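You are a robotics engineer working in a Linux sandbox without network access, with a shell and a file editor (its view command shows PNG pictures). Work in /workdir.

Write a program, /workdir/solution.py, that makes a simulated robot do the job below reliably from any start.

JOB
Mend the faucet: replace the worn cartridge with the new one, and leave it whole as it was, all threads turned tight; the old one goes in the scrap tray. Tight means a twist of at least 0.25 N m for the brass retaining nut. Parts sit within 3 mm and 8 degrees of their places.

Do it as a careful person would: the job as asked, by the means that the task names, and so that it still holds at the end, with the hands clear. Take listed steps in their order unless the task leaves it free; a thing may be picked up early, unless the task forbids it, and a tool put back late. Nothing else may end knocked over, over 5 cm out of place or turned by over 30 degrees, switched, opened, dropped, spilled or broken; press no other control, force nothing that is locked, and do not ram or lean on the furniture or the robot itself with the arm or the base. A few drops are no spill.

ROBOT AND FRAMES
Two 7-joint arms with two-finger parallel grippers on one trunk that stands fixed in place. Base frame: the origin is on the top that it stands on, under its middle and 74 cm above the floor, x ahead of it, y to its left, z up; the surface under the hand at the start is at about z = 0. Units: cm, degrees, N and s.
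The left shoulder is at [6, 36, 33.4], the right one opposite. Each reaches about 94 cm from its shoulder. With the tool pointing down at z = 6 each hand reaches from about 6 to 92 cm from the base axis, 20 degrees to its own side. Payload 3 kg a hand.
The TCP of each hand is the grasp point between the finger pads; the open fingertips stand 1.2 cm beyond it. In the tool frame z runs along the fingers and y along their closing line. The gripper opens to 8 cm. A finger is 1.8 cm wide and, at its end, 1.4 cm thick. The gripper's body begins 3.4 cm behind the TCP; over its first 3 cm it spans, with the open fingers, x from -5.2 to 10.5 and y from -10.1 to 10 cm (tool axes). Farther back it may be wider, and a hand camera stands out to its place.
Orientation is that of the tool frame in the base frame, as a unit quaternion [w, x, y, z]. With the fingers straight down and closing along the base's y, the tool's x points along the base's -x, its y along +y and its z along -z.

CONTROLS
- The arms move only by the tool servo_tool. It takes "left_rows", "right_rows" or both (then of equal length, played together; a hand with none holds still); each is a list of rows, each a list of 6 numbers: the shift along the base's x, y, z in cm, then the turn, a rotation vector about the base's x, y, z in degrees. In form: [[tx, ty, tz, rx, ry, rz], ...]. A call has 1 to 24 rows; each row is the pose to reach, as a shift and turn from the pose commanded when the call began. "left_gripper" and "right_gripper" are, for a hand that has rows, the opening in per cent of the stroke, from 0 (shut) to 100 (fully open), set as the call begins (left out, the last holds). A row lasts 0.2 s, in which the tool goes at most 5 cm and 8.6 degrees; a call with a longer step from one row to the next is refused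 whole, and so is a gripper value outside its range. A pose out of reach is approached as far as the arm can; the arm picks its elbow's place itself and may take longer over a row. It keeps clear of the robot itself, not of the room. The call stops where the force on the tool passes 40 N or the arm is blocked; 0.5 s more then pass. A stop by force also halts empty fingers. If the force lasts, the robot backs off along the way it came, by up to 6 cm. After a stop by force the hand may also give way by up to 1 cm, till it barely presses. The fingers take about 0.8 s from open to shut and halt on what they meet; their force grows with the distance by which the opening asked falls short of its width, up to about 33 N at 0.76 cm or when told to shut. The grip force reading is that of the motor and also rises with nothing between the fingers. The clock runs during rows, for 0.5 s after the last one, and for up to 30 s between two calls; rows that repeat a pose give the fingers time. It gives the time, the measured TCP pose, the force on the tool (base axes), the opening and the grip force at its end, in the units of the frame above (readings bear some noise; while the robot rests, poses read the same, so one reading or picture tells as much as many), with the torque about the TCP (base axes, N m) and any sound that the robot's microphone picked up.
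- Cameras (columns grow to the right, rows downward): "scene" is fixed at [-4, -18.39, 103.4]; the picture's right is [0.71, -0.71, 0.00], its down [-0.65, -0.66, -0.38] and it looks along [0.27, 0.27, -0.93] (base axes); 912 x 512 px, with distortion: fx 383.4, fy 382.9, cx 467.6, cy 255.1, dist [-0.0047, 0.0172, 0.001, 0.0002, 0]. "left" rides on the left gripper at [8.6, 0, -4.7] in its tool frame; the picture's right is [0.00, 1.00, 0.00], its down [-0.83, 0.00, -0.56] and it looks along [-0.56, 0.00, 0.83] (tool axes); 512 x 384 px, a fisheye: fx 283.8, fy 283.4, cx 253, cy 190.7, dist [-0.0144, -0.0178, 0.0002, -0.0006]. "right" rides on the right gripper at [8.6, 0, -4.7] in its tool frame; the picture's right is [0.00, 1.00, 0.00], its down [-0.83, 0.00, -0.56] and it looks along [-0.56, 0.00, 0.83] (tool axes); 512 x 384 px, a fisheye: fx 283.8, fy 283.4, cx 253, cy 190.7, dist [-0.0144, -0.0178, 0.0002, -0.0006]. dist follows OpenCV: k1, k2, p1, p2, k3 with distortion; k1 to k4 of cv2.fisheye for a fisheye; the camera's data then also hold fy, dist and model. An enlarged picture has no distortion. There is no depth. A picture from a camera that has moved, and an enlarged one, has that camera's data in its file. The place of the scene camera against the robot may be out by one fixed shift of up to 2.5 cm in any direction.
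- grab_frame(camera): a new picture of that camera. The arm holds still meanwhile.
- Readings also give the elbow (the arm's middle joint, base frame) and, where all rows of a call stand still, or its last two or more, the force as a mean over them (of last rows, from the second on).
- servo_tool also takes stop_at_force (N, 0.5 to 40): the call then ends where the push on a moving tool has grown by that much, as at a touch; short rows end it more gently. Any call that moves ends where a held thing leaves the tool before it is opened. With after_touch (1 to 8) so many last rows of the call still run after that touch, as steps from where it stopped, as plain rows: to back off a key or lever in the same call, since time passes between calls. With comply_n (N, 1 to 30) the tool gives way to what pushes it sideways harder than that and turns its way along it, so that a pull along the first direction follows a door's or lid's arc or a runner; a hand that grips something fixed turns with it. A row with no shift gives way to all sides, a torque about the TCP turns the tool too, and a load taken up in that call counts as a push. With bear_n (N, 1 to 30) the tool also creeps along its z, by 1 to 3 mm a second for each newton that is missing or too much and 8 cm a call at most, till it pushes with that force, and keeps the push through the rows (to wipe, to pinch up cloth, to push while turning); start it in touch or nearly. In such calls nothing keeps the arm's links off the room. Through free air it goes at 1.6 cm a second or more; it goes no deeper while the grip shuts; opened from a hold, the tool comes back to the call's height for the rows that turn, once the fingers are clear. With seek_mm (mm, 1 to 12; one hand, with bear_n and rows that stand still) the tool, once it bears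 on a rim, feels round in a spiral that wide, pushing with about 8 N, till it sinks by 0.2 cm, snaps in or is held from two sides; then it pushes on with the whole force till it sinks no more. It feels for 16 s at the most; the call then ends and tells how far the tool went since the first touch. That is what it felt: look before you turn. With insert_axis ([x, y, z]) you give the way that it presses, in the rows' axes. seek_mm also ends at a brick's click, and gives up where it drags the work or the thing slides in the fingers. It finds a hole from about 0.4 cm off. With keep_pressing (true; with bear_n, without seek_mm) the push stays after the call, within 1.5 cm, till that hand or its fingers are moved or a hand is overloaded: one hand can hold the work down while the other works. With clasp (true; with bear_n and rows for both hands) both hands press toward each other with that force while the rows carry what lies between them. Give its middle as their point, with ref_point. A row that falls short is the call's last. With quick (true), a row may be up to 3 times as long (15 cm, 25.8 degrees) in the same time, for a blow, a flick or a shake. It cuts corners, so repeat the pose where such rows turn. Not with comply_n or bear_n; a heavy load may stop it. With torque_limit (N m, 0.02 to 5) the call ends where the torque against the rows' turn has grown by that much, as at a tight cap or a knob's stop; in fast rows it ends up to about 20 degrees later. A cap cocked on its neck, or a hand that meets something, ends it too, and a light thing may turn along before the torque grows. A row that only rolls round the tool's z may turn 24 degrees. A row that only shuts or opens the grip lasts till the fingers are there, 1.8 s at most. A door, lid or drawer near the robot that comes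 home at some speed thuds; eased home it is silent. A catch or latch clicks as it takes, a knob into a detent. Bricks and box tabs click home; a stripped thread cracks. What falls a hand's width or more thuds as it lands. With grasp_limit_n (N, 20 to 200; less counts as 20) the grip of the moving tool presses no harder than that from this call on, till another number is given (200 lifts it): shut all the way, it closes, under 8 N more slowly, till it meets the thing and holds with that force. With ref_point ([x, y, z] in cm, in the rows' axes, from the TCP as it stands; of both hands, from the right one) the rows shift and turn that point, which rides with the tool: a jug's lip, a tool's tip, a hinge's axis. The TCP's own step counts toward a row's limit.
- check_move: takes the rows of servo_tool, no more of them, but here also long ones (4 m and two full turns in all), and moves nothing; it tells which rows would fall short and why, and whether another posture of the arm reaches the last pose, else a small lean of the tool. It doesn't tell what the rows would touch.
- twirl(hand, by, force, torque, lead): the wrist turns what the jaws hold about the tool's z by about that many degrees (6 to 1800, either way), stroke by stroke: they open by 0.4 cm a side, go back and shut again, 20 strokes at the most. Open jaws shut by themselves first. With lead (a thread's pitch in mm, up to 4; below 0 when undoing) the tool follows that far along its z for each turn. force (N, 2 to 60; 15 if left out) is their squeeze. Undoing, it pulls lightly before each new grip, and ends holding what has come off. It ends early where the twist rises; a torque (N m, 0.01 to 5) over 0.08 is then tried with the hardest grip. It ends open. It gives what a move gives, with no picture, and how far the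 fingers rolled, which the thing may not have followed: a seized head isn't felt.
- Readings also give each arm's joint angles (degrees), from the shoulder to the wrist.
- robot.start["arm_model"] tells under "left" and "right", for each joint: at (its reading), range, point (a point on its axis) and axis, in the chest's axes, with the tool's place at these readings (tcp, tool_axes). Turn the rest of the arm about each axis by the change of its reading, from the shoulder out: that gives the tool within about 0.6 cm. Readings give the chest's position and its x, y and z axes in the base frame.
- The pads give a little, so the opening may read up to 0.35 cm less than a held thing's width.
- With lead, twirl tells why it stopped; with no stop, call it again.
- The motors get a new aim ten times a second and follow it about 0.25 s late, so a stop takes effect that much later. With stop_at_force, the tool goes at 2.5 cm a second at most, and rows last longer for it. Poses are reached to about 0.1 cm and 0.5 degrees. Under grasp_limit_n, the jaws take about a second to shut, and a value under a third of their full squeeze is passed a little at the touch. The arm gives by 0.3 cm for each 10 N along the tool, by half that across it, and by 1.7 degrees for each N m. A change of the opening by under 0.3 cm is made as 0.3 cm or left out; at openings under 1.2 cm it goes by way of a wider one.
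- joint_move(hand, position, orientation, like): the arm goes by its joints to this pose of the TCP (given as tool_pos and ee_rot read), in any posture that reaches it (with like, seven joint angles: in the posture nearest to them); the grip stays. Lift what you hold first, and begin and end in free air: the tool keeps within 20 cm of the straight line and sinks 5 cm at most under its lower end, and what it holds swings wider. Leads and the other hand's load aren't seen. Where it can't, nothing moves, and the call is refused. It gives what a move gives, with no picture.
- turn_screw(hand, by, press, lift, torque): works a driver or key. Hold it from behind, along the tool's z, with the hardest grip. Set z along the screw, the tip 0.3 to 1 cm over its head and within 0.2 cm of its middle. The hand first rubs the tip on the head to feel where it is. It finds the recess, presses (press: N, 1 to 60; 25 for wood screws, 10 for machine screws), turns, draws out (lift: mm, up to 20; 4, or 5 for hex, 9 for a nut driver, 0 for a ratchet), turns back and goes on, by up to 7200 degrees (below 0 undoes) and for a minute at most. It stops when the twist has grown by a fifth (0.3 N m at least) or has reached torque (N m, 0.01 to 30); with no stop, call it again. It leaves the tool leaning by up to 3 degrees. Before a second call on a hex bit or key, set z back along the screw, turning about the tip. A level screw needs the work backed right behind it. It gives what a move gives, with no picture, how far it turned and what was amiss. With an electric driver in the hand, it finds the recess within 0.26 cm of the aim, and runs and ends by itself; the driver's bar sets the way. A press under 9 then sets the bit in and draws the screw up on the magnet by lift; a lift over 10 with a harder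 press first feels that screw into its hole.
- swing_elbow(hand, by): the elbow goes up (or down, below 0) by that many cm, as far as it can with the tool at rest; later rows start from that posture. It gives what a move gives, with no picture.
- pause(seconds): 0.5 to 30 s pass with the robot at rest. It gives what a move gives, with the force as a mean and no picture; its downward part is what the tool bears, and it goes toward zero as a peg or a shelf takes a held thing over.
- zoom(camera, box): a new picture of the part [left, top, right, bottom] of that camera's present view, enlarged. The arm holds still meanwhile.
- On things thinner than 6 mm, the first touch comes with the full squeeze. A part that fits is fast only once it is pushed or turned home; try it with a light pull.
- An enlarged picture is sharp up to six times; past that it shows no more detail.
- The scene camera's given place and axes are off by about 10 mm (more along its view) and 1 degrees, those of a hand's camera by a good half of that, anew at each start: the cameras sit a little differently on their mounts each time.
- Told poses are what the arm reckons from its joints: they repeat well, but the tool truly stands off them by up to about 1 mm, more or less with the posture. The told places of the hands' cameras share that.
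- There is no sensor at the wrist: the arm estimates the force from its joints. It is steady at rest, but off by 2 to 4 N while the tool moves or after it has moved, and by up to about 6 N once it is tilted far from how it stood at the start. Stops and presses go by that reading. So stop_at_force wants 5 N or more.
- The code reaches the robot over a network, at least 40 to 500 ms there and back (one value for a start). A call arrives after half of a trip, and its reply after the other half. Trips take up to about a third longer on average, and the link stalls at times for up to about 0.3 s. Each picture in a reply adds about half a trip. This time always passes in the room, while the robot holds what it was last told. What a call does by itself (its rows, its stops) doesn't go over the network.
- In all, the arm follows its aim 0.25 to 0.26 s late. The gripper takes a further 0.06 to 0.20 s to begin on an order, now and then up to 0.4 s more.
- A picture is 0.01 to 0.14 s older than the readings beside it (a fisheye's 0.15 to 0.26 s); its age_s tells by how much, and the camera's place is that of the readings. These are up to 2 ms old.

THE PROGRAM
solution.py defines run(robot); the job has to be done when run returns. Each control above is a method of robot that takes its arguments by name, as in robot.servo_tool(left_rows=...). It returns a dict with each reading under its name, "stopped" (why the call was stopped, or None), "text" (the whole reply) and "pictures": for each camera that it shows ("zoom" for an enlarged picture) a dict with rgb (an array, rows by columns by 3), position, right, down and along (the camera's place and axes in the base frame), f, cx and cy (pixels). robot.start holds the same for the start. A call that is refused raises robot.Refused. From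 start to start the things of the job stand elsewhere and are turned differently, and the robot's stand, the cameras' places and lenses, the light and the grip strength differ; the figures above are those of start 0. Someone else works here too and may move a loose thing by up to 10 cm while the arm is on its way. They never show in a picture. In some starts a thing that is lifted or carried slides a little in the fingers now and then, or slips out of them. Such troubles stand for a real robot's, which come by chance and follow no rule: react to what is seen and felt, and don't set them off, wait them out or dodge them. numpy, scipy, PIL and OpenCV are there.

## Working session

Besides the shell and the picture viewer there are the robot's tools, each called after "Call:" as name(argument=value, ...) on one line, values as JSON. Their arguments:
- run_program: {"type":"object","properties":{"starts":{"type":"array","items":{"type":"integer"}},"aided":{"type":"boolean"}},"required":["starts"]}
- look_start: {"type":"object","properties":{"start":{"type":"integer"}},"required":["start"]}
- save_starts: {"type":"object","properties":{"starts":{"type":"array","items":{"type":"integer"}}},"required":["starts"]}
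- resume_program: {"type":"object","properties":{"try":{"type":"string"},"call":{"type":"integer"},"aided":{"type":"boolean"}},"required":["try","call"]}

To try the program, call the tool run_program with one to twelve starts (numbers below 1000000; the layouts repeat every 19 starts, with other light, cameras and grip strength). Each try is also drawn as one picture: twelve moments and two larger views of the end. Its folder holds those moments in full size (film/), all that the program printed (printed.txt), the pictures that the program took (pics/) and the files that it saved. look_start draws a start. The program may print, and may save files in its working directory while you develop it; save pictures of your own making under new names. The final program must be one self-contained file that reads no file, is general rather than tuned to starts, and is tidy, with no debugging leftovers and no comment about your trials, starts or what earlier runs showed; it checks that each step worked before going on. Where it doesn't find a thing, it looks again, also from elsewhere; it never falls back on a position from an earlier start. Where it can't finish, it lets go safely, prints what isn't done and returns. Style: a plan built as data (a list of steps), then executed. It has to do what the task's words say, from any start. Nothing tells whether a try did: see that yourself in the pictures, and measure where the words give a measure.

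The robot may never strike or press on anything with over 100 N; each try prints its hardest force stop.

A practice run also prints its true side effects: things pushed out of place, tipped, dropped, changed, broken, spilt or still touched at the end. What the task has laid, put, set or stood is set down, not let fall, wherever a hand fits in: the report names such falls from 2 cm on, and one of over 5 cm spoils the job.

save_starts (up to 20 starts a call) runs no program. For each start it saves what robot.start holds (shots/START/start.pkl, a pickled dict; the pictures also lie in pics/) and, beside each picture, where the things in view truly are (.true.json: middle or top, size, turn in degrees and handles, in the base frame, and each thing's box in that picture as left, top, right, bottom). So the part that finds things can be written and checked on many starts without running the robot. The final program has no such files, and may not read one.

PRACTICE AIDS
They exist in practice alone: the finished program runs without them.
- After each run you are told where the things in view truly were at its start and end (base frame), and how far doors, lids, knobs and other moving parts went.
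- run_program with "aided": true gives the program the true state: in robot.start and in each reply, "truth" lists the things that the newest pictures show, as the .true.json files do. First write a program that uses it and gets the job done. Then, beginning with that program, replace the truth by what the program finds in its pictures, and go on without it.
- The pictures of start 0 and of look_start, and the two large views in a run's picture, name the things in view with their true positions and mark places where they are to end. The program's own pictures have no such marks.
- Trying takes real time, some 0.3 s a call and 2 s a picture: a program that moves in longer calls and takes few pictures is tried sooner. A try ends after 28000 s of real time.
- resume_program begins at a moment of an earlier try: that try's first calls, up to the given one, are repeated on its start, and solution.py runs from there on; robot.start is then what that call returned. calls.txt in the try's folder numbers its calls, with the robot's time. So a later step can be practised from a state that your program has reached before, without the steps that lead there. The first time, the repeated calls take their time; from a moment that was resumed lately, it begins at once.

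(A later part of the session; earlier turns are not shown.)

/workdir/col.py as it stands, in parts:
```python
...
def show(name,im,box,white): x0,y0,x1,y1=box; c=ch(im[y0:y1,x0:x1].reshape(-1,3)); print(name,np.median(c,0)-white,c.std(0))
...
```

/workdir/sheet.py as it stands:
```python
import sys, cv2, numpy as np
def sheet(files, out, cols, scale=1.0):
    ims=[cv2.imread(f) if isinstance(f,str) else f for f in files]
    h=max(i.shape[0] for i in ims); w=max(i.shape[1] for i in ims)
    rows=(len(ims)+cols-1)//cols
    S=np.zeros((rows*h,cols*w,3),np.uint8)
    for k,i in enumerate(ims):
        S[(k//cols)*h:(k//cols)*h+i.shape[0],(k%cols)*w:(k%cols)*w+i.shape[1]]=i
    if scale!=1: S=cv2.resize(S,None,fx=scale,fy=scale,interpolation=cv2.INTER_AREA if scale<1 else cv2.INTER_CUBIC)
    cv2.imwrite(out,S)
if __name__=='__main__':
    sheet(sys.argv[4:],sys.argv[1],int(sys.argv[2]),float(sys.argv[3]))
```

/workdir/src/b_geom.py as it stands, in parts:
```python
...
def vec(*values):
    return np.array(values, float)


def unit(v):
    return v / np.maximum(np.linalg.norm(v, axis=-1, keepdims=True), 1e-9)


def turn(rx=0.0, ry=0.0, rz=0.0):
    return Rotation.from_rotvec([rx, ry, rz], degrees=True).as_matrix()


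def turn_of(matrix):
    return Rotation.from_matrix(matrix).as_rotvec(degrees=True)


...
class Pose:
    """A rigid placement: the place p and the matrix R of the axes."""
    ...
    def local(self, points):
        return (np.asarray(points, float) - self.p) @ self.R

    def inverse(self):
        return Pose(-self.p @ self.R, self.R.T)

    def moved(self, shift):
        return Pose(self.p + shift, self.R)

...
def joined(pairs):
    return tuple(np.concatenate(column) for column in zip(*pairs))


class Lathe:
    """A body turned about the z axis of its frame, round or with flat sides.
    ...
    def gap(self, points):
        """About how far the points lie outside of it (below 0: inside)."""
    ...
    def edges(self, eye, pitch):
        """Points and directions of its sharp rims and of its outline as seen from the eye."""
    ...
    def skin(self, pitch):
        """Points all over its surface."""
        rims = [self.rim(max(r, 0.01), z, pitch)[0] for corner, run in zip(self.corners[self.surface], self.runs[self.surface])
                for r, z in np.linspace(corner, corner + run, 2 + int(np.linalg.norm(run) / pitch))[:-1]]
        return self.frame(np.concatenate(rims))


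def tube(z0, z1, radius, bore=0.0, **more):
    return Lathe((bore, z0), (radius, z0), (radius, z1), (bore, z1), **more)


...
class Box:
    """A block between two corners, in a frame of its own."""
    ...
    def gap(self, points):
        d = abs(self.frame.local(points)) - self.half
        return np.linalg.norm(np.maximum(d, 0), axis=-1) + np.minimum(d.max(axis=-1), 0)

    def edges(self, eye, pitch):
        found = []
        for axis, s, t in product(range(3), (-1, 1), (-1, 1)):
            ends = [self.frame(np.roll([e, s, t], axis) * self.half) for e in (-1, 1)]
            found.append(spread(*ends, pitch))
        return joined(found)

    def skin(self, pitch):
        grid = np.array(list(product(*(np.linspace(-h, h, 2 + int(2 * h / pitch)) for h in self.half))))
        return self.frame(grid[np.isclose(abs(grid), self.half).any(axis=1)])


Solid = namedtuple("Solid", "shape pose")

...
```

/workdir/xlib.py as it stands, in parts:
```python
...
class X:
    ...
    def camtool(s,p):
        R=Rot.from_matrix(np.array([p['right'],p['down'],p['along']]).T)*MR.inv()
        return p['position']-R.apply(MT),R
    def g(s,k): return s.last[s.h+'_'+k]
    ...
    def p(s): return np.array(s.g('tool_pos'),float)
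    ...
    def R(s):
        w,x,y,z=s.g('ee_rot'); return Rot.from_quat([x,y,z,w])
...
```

View /workdir/v/a.png

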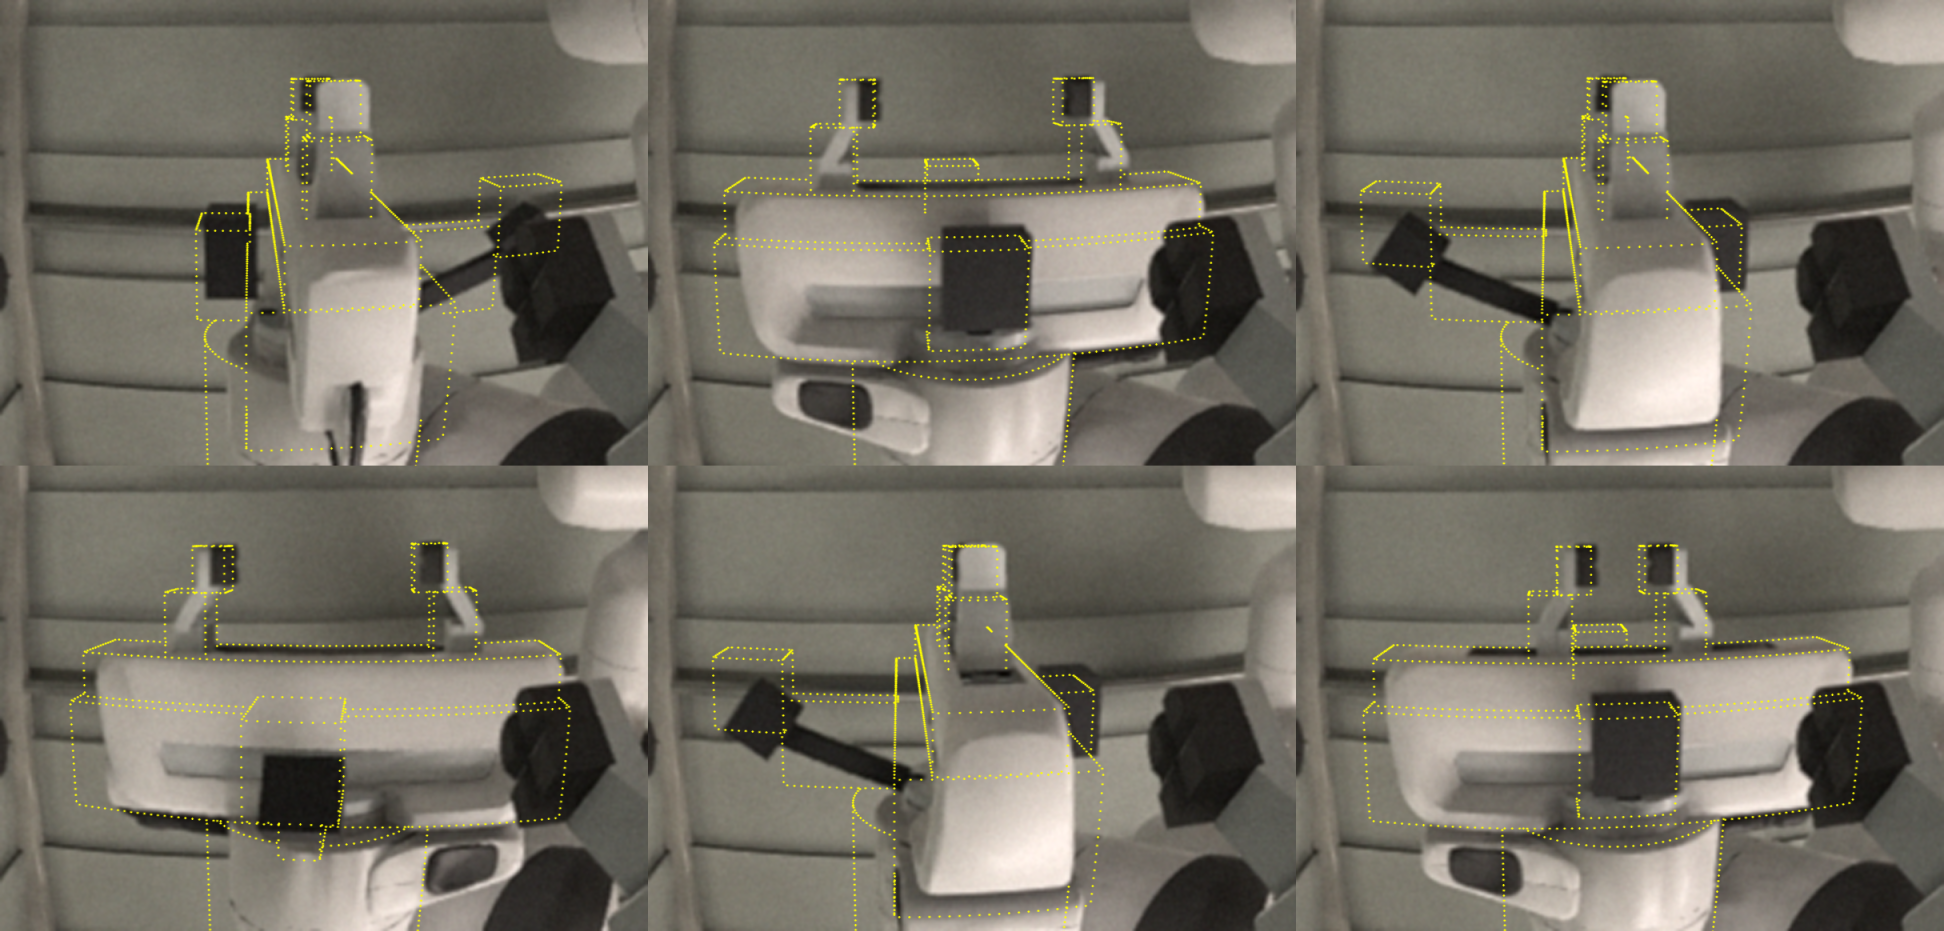

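View /workdir/v/b.png

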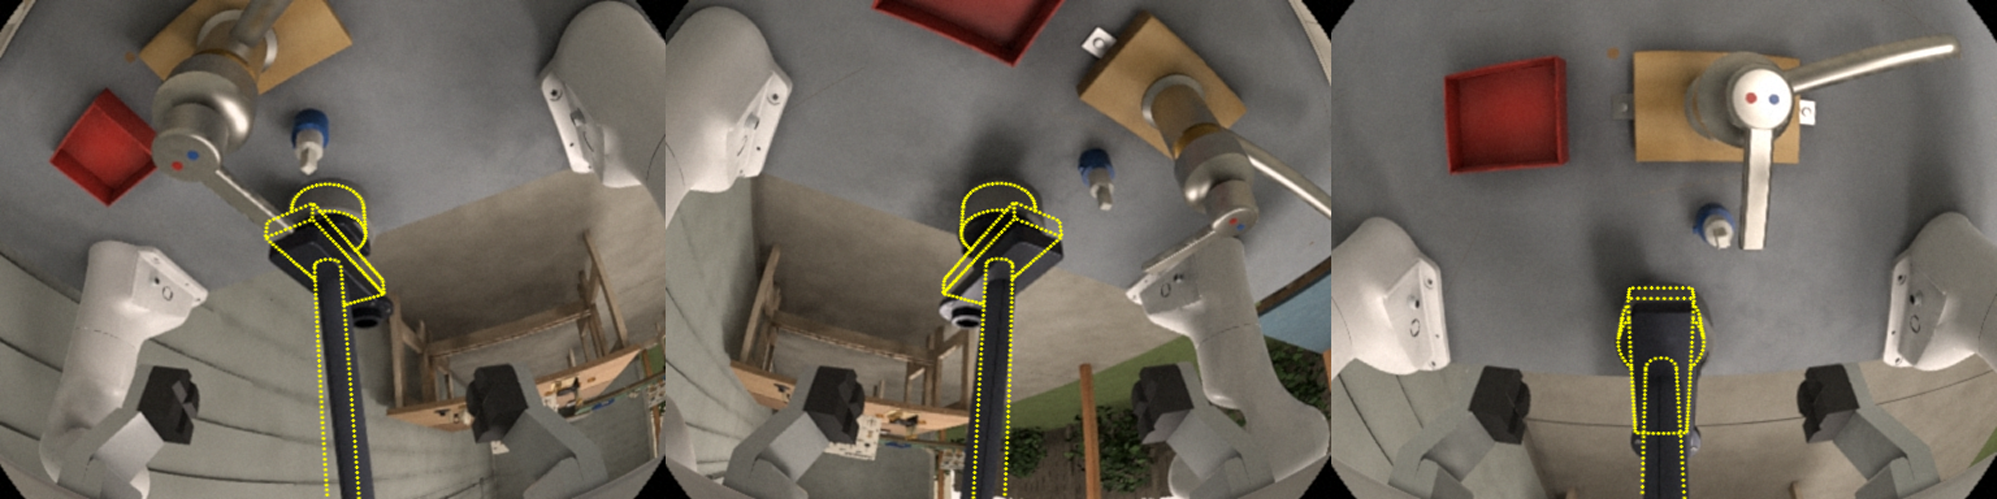

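```bash
cd /workdir
python3 - <<'EOF'
s=open('/workdir/src/b_geom.py').read()
a=s.index('Solid = namedtuple')
s=s[:a]+'''class Shape:
    """Pieces that make up one rigid thing; its skin is a cloud of points on them."""

    def __init__(self, *pieces, pitch=0.6):
        self.pieces = pieces
        self.skin = np.concatenate([piece.skin(pitch) for piece in pieces])
        self.low, self.high = self.skin.min(axis=0), self.skin.max(axis=0)


Solid = namedtuple("Solid", "shape pose")


def gap_to(solids, points, limit=5.0):
    """The distance of each point from the nearest of the solids, up to the limit."""
    gaps = np.full(np.shape(points)[:-1], float(limit))
    for shape, pose in solids:
        q = pose.local(points)
        near = ((q > shape.low - limit) & (q < shape.high + limit)).all(axis=-1)
        if near.any():
            gaps[near] = np.min([gaps[near]] + [piece.gap(q[near]) for piece in shape.pieces], axis=0)
    return gaps


def in_sight(points, eye, solids):
    """Which of the points none of the solids hides from the eye."""
    steps = np.r_[np.arange(0.06, 1, 0.08), np.arange(1, 6, 0.2), np.arange(6, np.linalg.norm(eye - points[0]), 0.6)]
    rays = points[:, None] + unit(eye - points)[:, None] * steps[:, None]
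    return (gap_to(solids, rays, 0.05) > -0.015).all(axis=1)


def grid(span, step):
    """The points of a square grid about the origin, as rows of x, y and 0."""
    line = np.arange(-round(span / step), round(span / step) + 1) * step
    return np.stack([*np.meshgrid(line, line), np.zeros((len(line), len(line)))], axis=-1).reshape(-1, 3)
'''
open('/workdir/src/b_geom.py','w').write(s)
EOF
cat > src/c_vision.py <<'EOF'


# ---------------------------------------------------------------- pictures

def camera_of(picture):
    return Pose(picture["position"], np.c_[picture["right"], picture["down"], picture["along"]])


class View:
    """A picture with its camera; mount is the camera's true pose in the frame of its told one."""

    def __init__(self, picture, mount=None, grey=(0, 0), fingers=()):
        self.told = camera_of(picture)
        self.pose = self.told * (mount or Pose())
        self.rgb = np.asarray(picture["rgb"])
        self.size = vec(self.rgb.shape[1], self.rgb.shape[0])
        self.f = vec(picture["f"], picture.get("fy", picture["f"]))
        self.centre = vec(picture["cx"], picture["cy"])
        self.fisheye = picture.get("model") == "fisheye"
        self.dist = picture.get("dist")
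        self.grey, self.fingers = vec(*grey), list(fingers)
        self.tones, self.grains = {}, {}

    def bend(self, angle):
        return angle * np.polyval([*self.dist[::-1], 1], angle * angle)

    def project(self, points):
        c = self.pose.local(points)
        if self.fisheye:
            off = np.maximum(np.hypot(c[..., 0], c[..., 1]), 1e-9)
            scale = self.bend(np.minimum(np.arctan2(off, c[..., 2]), 1.5)) / off
        else:
            scale = 1 / np.maximum(c[..., 2], 1e-3)
        return c[..., :2] * scale[..., None] * self.f + self.centre

    def cast(self, pixels, z):
        """The points at height z that the pixels show."""
        d = (np.asarray(pixels, float) - self.centre) / self.f
        if self.fisheye:
            off = np.maximum(np.linalg.norm(d, axis=-1, keepdims=True), 1e-9)
            angles = np.linspace(0, 1.4, 141)
            d = d * np.tan(np.interp(off, self.bend(angles), angles)) / off
        rays = np.concatenate([d, np.ones_like(d[..., :1])], axis=-1) @ self.pose.R.T
        return self.pose.p + rays * (z - self.pose.p[2]) / np.minimum(rays[..., 2:], -0.05)

    def shows(self, pixels, margin=4):
        off = abs(pixels - (self.size - 1) / 2)
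        inside = (off[..., 0] < self.size[0] / 2 - margin) & (off[..., 1] < self.size[1] / 2 - margin)
        return inside & (np.hypot(off[..., 0], off[..., 1]) < 280) if self.fisheye else inside

    def scale(self, point):
        """Pixels per cm at that point."""
        c = self.pose.local(point)
        return self.f[0] / max(np.linalg.norm(c) if self.fisheye else c[2], 1.0)

    def tone(self, blur):
        """The smoothed picture on a logarithmic scale, on which shade leaves the contrasts as they are."""
        if blur not in self.tones:
            self.tones[blur] = np.log(cv2.GaussianBlur(self.rgb.astype(np.float32), (0, 0), blur) + 25)
        return self.tones[blur]

    def chroma(self):
        tone = self.tone(1.0)
        return tone[..., ::2] - tone[..., 1:2] - self.grey

    def tinted(self, colour):
        """Where the picture has that colour."""
        chroma = self.chroma()
        share = chroma @ unit(vec(*colour))
        return (share > 0.4 * np.hypot(*colour)) & (share > 0.87 * np.linalg.norm(chroma, axis=-1))

    def grain(self, blur):
        """The edges at that coarseness: strength up to 1, with their direction as the doubled angle."""
        if blur not in self.grains:
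            down, across = np.gradient(self.tone(blur) * blur, axis=(0, 1))
            doubled = np.stack([(across ** 2 - down ** 2).sum(axis=-1), 2 * (across * down).sum(axis=-1)], axis=-1)
            self.grains[blur] = doubled / (np.linalg.norm(doubled, axis=-1, keepdims=True) + 0.035 ** 2)
        return self.grains[blur]


def sample(image, pixels):
    """The image's values at the pixels, which come as rows by columns by 2."""
    return cv2.remap(image, pixels.astype(np.float32), None, cv2.INTER_LINEAR, borderMode=cv2.BORDER_REPLICATE)


def outline(solid, view, pitch, others=()):
    """The edges of the solid that the view's camera sees: points and directions in the base frame."""
    shape, pose = solid
    points, along = joined(piece.edges(pose.local(view.pose.p), pitch) for piece in shape.pieces)
    seen = in_sight(pose(points), view.pose.p, [solid, *others])
    return pose(points[seen]), along[seen] @ pose.R.T


def edge_normals(view, points, along):
    pixels = view.project(points)
    tangent = unit(view.project(points + 0.02 * along) - pixels)
    return pixels, np.stack([-tangent[..., 1], tangent[..., 0]], axis=-1)


def find_edges(view, pixels, normals, reach):
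    """How far along its normal the picture's edge lies from each pixel, and how clear it is, up to 1."""
    offsets = np.arange(-np.ceil(reach) - 2, np.ceil(reach) + 3)
    tangents = normals[:, ::-1] * [1, -1]
    line = pixels[:, None] + offsets[:, None] * normals[:, None]
    lines = [sample(view.tone(1.0), line + side * tangents[:, None]) for side in (-3, -1.5, 0, 1.5, 3)]
    profile = sum(lines) / len(lines)
    slope = np.linalg.norm(profile[:, 2:] - profile[:, :-2], axis=-1) / 2
    aslant = np.linalg.norm(lines[3] - lines[1], axis=-1)[:, 2:-2] / 3
    left, mid, right = slope[:, :-2], slope[:, 1:-1], slope[:, 2:]
    clear = np.where((mid >= left) & (mid > right), np.maximum(mid - aslant, 0), 0)
    merit = np.minimum(clear, 0.04 + 0.2 * clear) * np.exp(-0.5 * (offsets[2:-2] / reach) ** 2)
    best = np.argmax(merit, axis=1)[:, None]
    left, mid, right, clear = (np.take_along_axis(a, best, 1)[:, 0] for a in (left, mid, right, clear))
    nudge = np.clip(0.5 * (left - right) / np.minimum(left - 2 * mid + right, -1e-9), -0.5, 0.5)
    return offsets[2:-2][best[:, 0]] + nudge, np.clip((clear - 0.005) / 0.02, 0, 1)


def rate(views, solid, shifts, step, others=()):
    """How well the edges in the views agree with those of the solid, at each of the shifts."""
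    total, counted, due = np.zeros(len(shifts)), np.zeros(len(shifts)), 0
    for view in views:
        points, along = outline(solid, view, 2.5 * step, others)
        if len(points):
            normals = edge_normals(view, points, along)[1]
            doubled = np.c_[normals[:, 0] ** 2 - normals[:, 1] ** 2, 2 * normals[:, 0] * normals[:, 1]]
            pixels = view.project(points + shifts[:, None])
            blur = max(1.0, np.round(0.4 * step * view.scale(points[0])))
            shown = view.shows(pixels)
            total += (np.einsum("spk,pk->sp", sample(view.grain(blur), pixels), doubled) * shown).sum(axis=1)
            counted += shown.sum(axis=1)
            due = max(due, 0.8 * len(points))
    return total / np.maximum(counted, max(due, 1))


def search(views, shape, bundles, step, others=(), keep=4):
    """The likeliest poses of the shape; each bundle is a pose with the shifts from it that are to be tried."""
    found = []
    for pose, shifts in bundles:
        ratings = rate(views, Solid(shape, pose), shifts, step, others)
        found.append((ratings.max(), pose.moved(shifts[ratings.argmax()])))
    return [pose for _, pose in sorted(found, key=lambda item: -item[0])[:keep]]


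Match = namedtuple("Match", "pose support")


def fit(views, solid, doubt, others=(), reach=0.3, axes=None):
    """Lay the solid's edges onto those in the views; support is the share of them that the views bear out.

    Doubt is how far its pose may be off: in cm along and in degrees about each of the axes.
    """
    shape, guess = solid
    axes = np.eye(3) if axes is None else axes
    pivot = guess((shape.low + shape.high) / 2 * [0, 0, 1])
    pitch = np.linalg.norm(shape.high - shape.low) / 50

    def motion(change):
        rotation = turn(*(axes @ change[3:]))
        return Pose(pivot + axes @ change[:3] - rotation @ pivot, rotation)

    change, support = np.zeros(6), 0.0
    nudges = [motion(row) for row in np.eye(6) * 0.01]
    for window in reach * np.array([1, 0.7, 0.5, 0.35, 0.25, 0.18, 0.15]):
        slopes, misses, weights, backing = [], [], [], []
        for view in views:
            points, along = outline(Solid(shape, motion(change) * guess), view, pitch, [*others, *view.fingers])
            shown = view.shows(view.project(points))
            if shown.any():
                points, scale = points[shown], view.scale(pivot)
                pixels, normals = edge_normals(view, points, along[shown])
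                width = max(2.5, window * scale)
                miss, clear = find_edges(view, pixels, normals, width)
                slopes.append(np.stack([((view.project(nudge(points)) - pixels) * normals).sum(axis=1)
                                        for nudge in nudges], axis=1) / (0.01 * scale))
                misses.append(miss / scale)
                weights.append(clear / (1 + (2.5 * miss / width) ** 2) / np.hypot(0.04, 2 / scale) ** 2)
                backing.append(clear * (abs(miss) < max(1.5, 0.2 * reach * scale)))
        if sum(map(len, misses)) < 12:
            return Match(guess, 0.0)
        slopes, misses, weights, backing = map(np.concatenate, (slopes, misses, weights, backing))
        prior = np.diag(1 / np.square(doubt))
        change += np.linalg.solve(slopes.T * weights @ slopes + prior, slopes.T @ (weights * misses) - prior @ change)
        support = backing.sum() / (len(backing) + 5)
    return Match(motion(change) * guess, support)


def colour_share(views, solid, colour, others=()):
    """The share of the solid's first piece that has that colour, as far as the views show it."""
    hits = []
    for view in views:
        points = solid.pose(solid.shape.pieces[0].skin(0.5))
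        pixels = view.project(points[in_sight(points, view.pose.p, [solid, *others, *view.fingers])])
        columns, rows = np.round(pixels[view.shows(pixels)]).astype(int).T
        hits.extend(view.tinted(colour)[rows, columns])
    return np.mean(hits) if hits else 0.0
EOF
cat > src/d_things.py <<'EOF'


# ---------------------------------------------------------------- the things

RED, BLUE, GREEN = (0.83, -0.11), (-0.29, 0.31), (-0.59, -0.53)
BRASS, BROWN, WOOD = (0.24, -0.55), (0.26, -0.3), (0.18, -0.33)

LEVER = Shape(Lathe((0, 0), (1.9, 0), (1.9, 1.85), (1.82, 2.08), (1.6, 2.2), (0, 2.2)),
              Box((-8.4, -0.62, 1.3), (-1.7, 0.62, 2.15)),
              *(tube(2.1, 2.21, 0.275, frame=Pose((0, y, 0))) for y in (-0.6, 0.6)))
DOME = Shape(Lathe((2.75, 0), (3.0, 0), (3.0, 2.17), (2.85, 2.55), (2.5, 2.9), (2.0, 3.1), (1.33, 3.1), (1.33, 2.8),
                   (2.0, 2.8), (2.75, 2.2)))
NUT = Shape(Lathe((2.3, 0), (2.63, 0), (2.63, 2.5), (1.3, 2.5), (1.3, 2.1), (2.3, 2.1), sides=12))
RING = Shape(tube(0, 1.0, 1.82, 1.22))
TAB = Box((-2.15, -0.25, 1.75), (-1.6, 0.25, 2.3))
CARTRIDGE = Shape(tube(0, 2.6, 1.76), tube(2.6, 4.7, 1.16), Box((-0.5, -0.5, 4.7), (0.5, 0.5, 6.8)), TAB)
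EOF
cat > dev.py <<'EOF'
import glob, pickle, sys, time
for f in sorted(glob.glob('/workdir/src/[a-z]_*.py')): exec(compile(open(f).read(),f,'exec'))
from sheet import sheet
np.set_printoptions(precision=3, suppress=True, linewidth=170)
def draw(view, solid, others=(), im=None, col=(0,255,255), pitch=.12):
    im=view.rgb[:,:,::-1].copy() if im is None else im
    P,T=outline(solid,view,pitch,[*others,*view.fingers])
    for u in view.project(P):
        if view.shows(u,0): cv2.circle(im,(int(u[0]*8),int(u[1]*8)),6,col,-1,cv2.LINE_AA,3)
    return im
EOF
cat > meas.py <<'EOF'
from dev import *
L=lambda r,n: pickle.load(open(f'runs/{r}_start1/{n}.pkl','rb'))
def dots(rgb):
    f=cv2.GaussianBlur(rgb.astype(np.float32),(0,0),1); out=[]
    for sc in ((f[...,0]-f[...,1])/(f[...,0]+f[...,1]+10),(f[...,2]-f[...,0])/(f[...,0]+f[...,2]+10)):
        n,l,st,c=cv2.connectedComponentsWithStats((sc>.2).astype(np.uint8))
        out.append(min([(np.hypot(*(c[i]-256)),c[i]) for i in range(1,n) if 800<st[i,4]<5000 and st[i,4]>.7*st[i,2]*st[i,3]],key=lambda a:a[0])[1])
    return np.array(out)
D=[L('004',f'c{k}')['pic'] for k in range(12)]; U=[dots(d['rgb']) for d in D]
def res(q):
    m=Pose(q[:3],turn(*q[3:6])); P=q[6:].reshape(2,3)
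    return np.r_[np.concatenate([((v.project(P)-u)/v.scale(P[0])).ravel() for v,u in ((View(d,m),u) for d,u in zip(D,U))]),P[:,2].mean()-ZD]
ZD=16.1
q=least_squares(res,np.r_[np.zeros(6),17.5,.6,16,17.5,-.6,16]).x; M=Pose(q[:3],turn(*q[3:6]))
EOF
cat > t1.py <<'EOF'
from meas import *
print(q)
for r,n in (('004','c0'),('004','c3'),('011','w3'),('011','n5'),('003','a1')):
    d=L(r,n); p=d['pic']; T=Pose(d['p'],d['R']); m=T.inverse()*camera_of(p); print(n,m.p,turn_of(m.R),p['f'],p['cx'],p['cy'],p['rgb'].shape)
for k in (0,1,5):
    st=pickle.load(open(f'shots/{k}/start.pkl','rb'))
    for h in('left','right'):
        w,x,y,z=st[h+'_ee_rot']; m=Pose(st[h+'_tool_pos'],Rotation.from_quat([x,y,z,w]).as_matrix()).inverse()*camera_of(st['pictures'][h]); print(m.p,turn_of(m.R),st[h+'_ee_rot'])
S=[];F=vec(17.47,.03,0)
def t(views,shape,z,doubt,others=(),yaw=180,F=F):
    V=[View(L(*v)['pic'],M) for v in views]; t0=time.time()
    m=fit(V,Solid(shape,Pose(F+[.1,-.1,z])),doubt,others); print(views,m.pose.p,turn_of(m.pose.R),round(m.support,2),round(time.time()-t0,2))
    for v in V: S.append(draw(v,Solid(shape,m.pose),others))
C=Solid(CARTRIDGE,Pose(F+[0,0,8.5])); B=Solid(Shape(tube(8.3,10.9,2.25,1.82)),Pose(F)); R=Solid(RING,Pose(F+[0,0,11.1]))
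D6=[.3,.3,.3,5,5,5]
t([('003','a2')],LEVER,13.9,D6); t([('004','c0'),('004','c3')],LEVER,13.9,D6)
t([('005','d0')],DOME,10.4,D6,[C]); t([('005','d1'),('005','d2')],DOME,10.4,D6,[C])
t([('009','n0')],NUT,10,D6,[C,B,R]); t([('009','n1')],NUT,10,D6,[C,B,R])
t([('011','r0')],RING,11.1,D6,[C,B]); t([('011','r1')],RING,11.1,D6,[C,B])
t([('011','w1')],CARTRIDGE,8.5,D6,[B]); t([('011','r0')],CARTRIDGE,8.5,D6,[B,R])
sheet(S,'v/a.png',4,.9)
EOF
python3 t1.py
```

```text
[ 0.559  0.271 -0.482  0.08  -1.066 -0.342 17.366  0.579 16.102 17.35  -0.625 16.099]
c0 [ 8.579 -0.033 -4.763] [-26.891 -26.785  87.094] 1401.2 254.8 380.6 (512, 512, 3)
c3 [ 8.603 -0.003 -4.736] [-26.689 -26.848  87.092] 1347.4 253.5 -50.9 (512, 512, 3)
w3 [ 8.541 -0.057 -4.744] [-26.794 -26.701  87.092] 633.3 255.1 159.7 (512, 512, 3)
n5 [ 8.633 -0.008 -4.716] [-26.817 -26.85   87.052] 841.3 253.0 185.3 (512, 512, 3)
a1 [ 8.59  -0.024 -4.74 ] [-26.873 -26.802  87.022] 283.8 253.0 190.7 (384, 512, 3)
[ 8.48 -0.1  -4.73] [-26.821 -26.834  87.079] [0.0, 0.0, 1.0, 0.0]
[ 8.63 -0.01 -4.73] [-26.86  -26.818  87.169] [0.0, 0.0, 1.0, 0.0]
[ 8.53  0.08 -4.73] [-26.785 -26.775  87.099] [0.0, 0.0, 1.0, 0.0]
[ 8.57 -0.04 -4.76] [-26.857 -26.809  87.069] [0.0, 0.0, 1.0, 0.0]
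[ 8.63   0.093 -4.69 ] [-26.81  -26.771  87.015] [0.0, 0.001, 1.0, 0.0]
[ 8.55 -0.03 -4.74] [-26.813 -26.799  87.   ] [0.0, 0.0, 1.0, 0.0]
[('003', 'a2')] [17.538 -0.013 13.852] [ 0.532 -5.11  -1.45 ] 0.84 0.12
[('004', 'c0'), ('004', 'c3')] [17.555  0.019 13.782] [-0.463 -4.551 -1.883] 0.86 0.22
[('005', 'd0')] [17.559  0.012 10.471] [ 0.054 -0.555 -0.001] 0.84 0.13
[('005', 'd1'), ('005', 'd2')] [17.587  0.024 10.355] [ 0.277 -0.998  0.007] 0.78 0.3
[('009', 'n0')] [17.517  0.127 10.085] [ 0.518 -0.619 -0.883] 0.92 0.17
[('009', 'n1')] [17.542  0.037 10.032] [ 0.342  0.359 -1.445] 0.89 0.21
[('011', 'r0')] [17.461 -0.071 11.225] [ 0.737 -0.43  -0.008] 0.92 0.16
[('011', 'r1')] [17.288 -0.04  11.182] [-0.263  0.203 -0.001] 0.93 0.15
[('011', 'w1')] [17.36  -0.092  8.51 ] [-0.745 -0.474 -0.7  ] 0.88 0.17
[('011', 'r0')] [17.466 -0.212  8.581] [-0.268 -0.241 -0.5  ] 0.87 0.18
```

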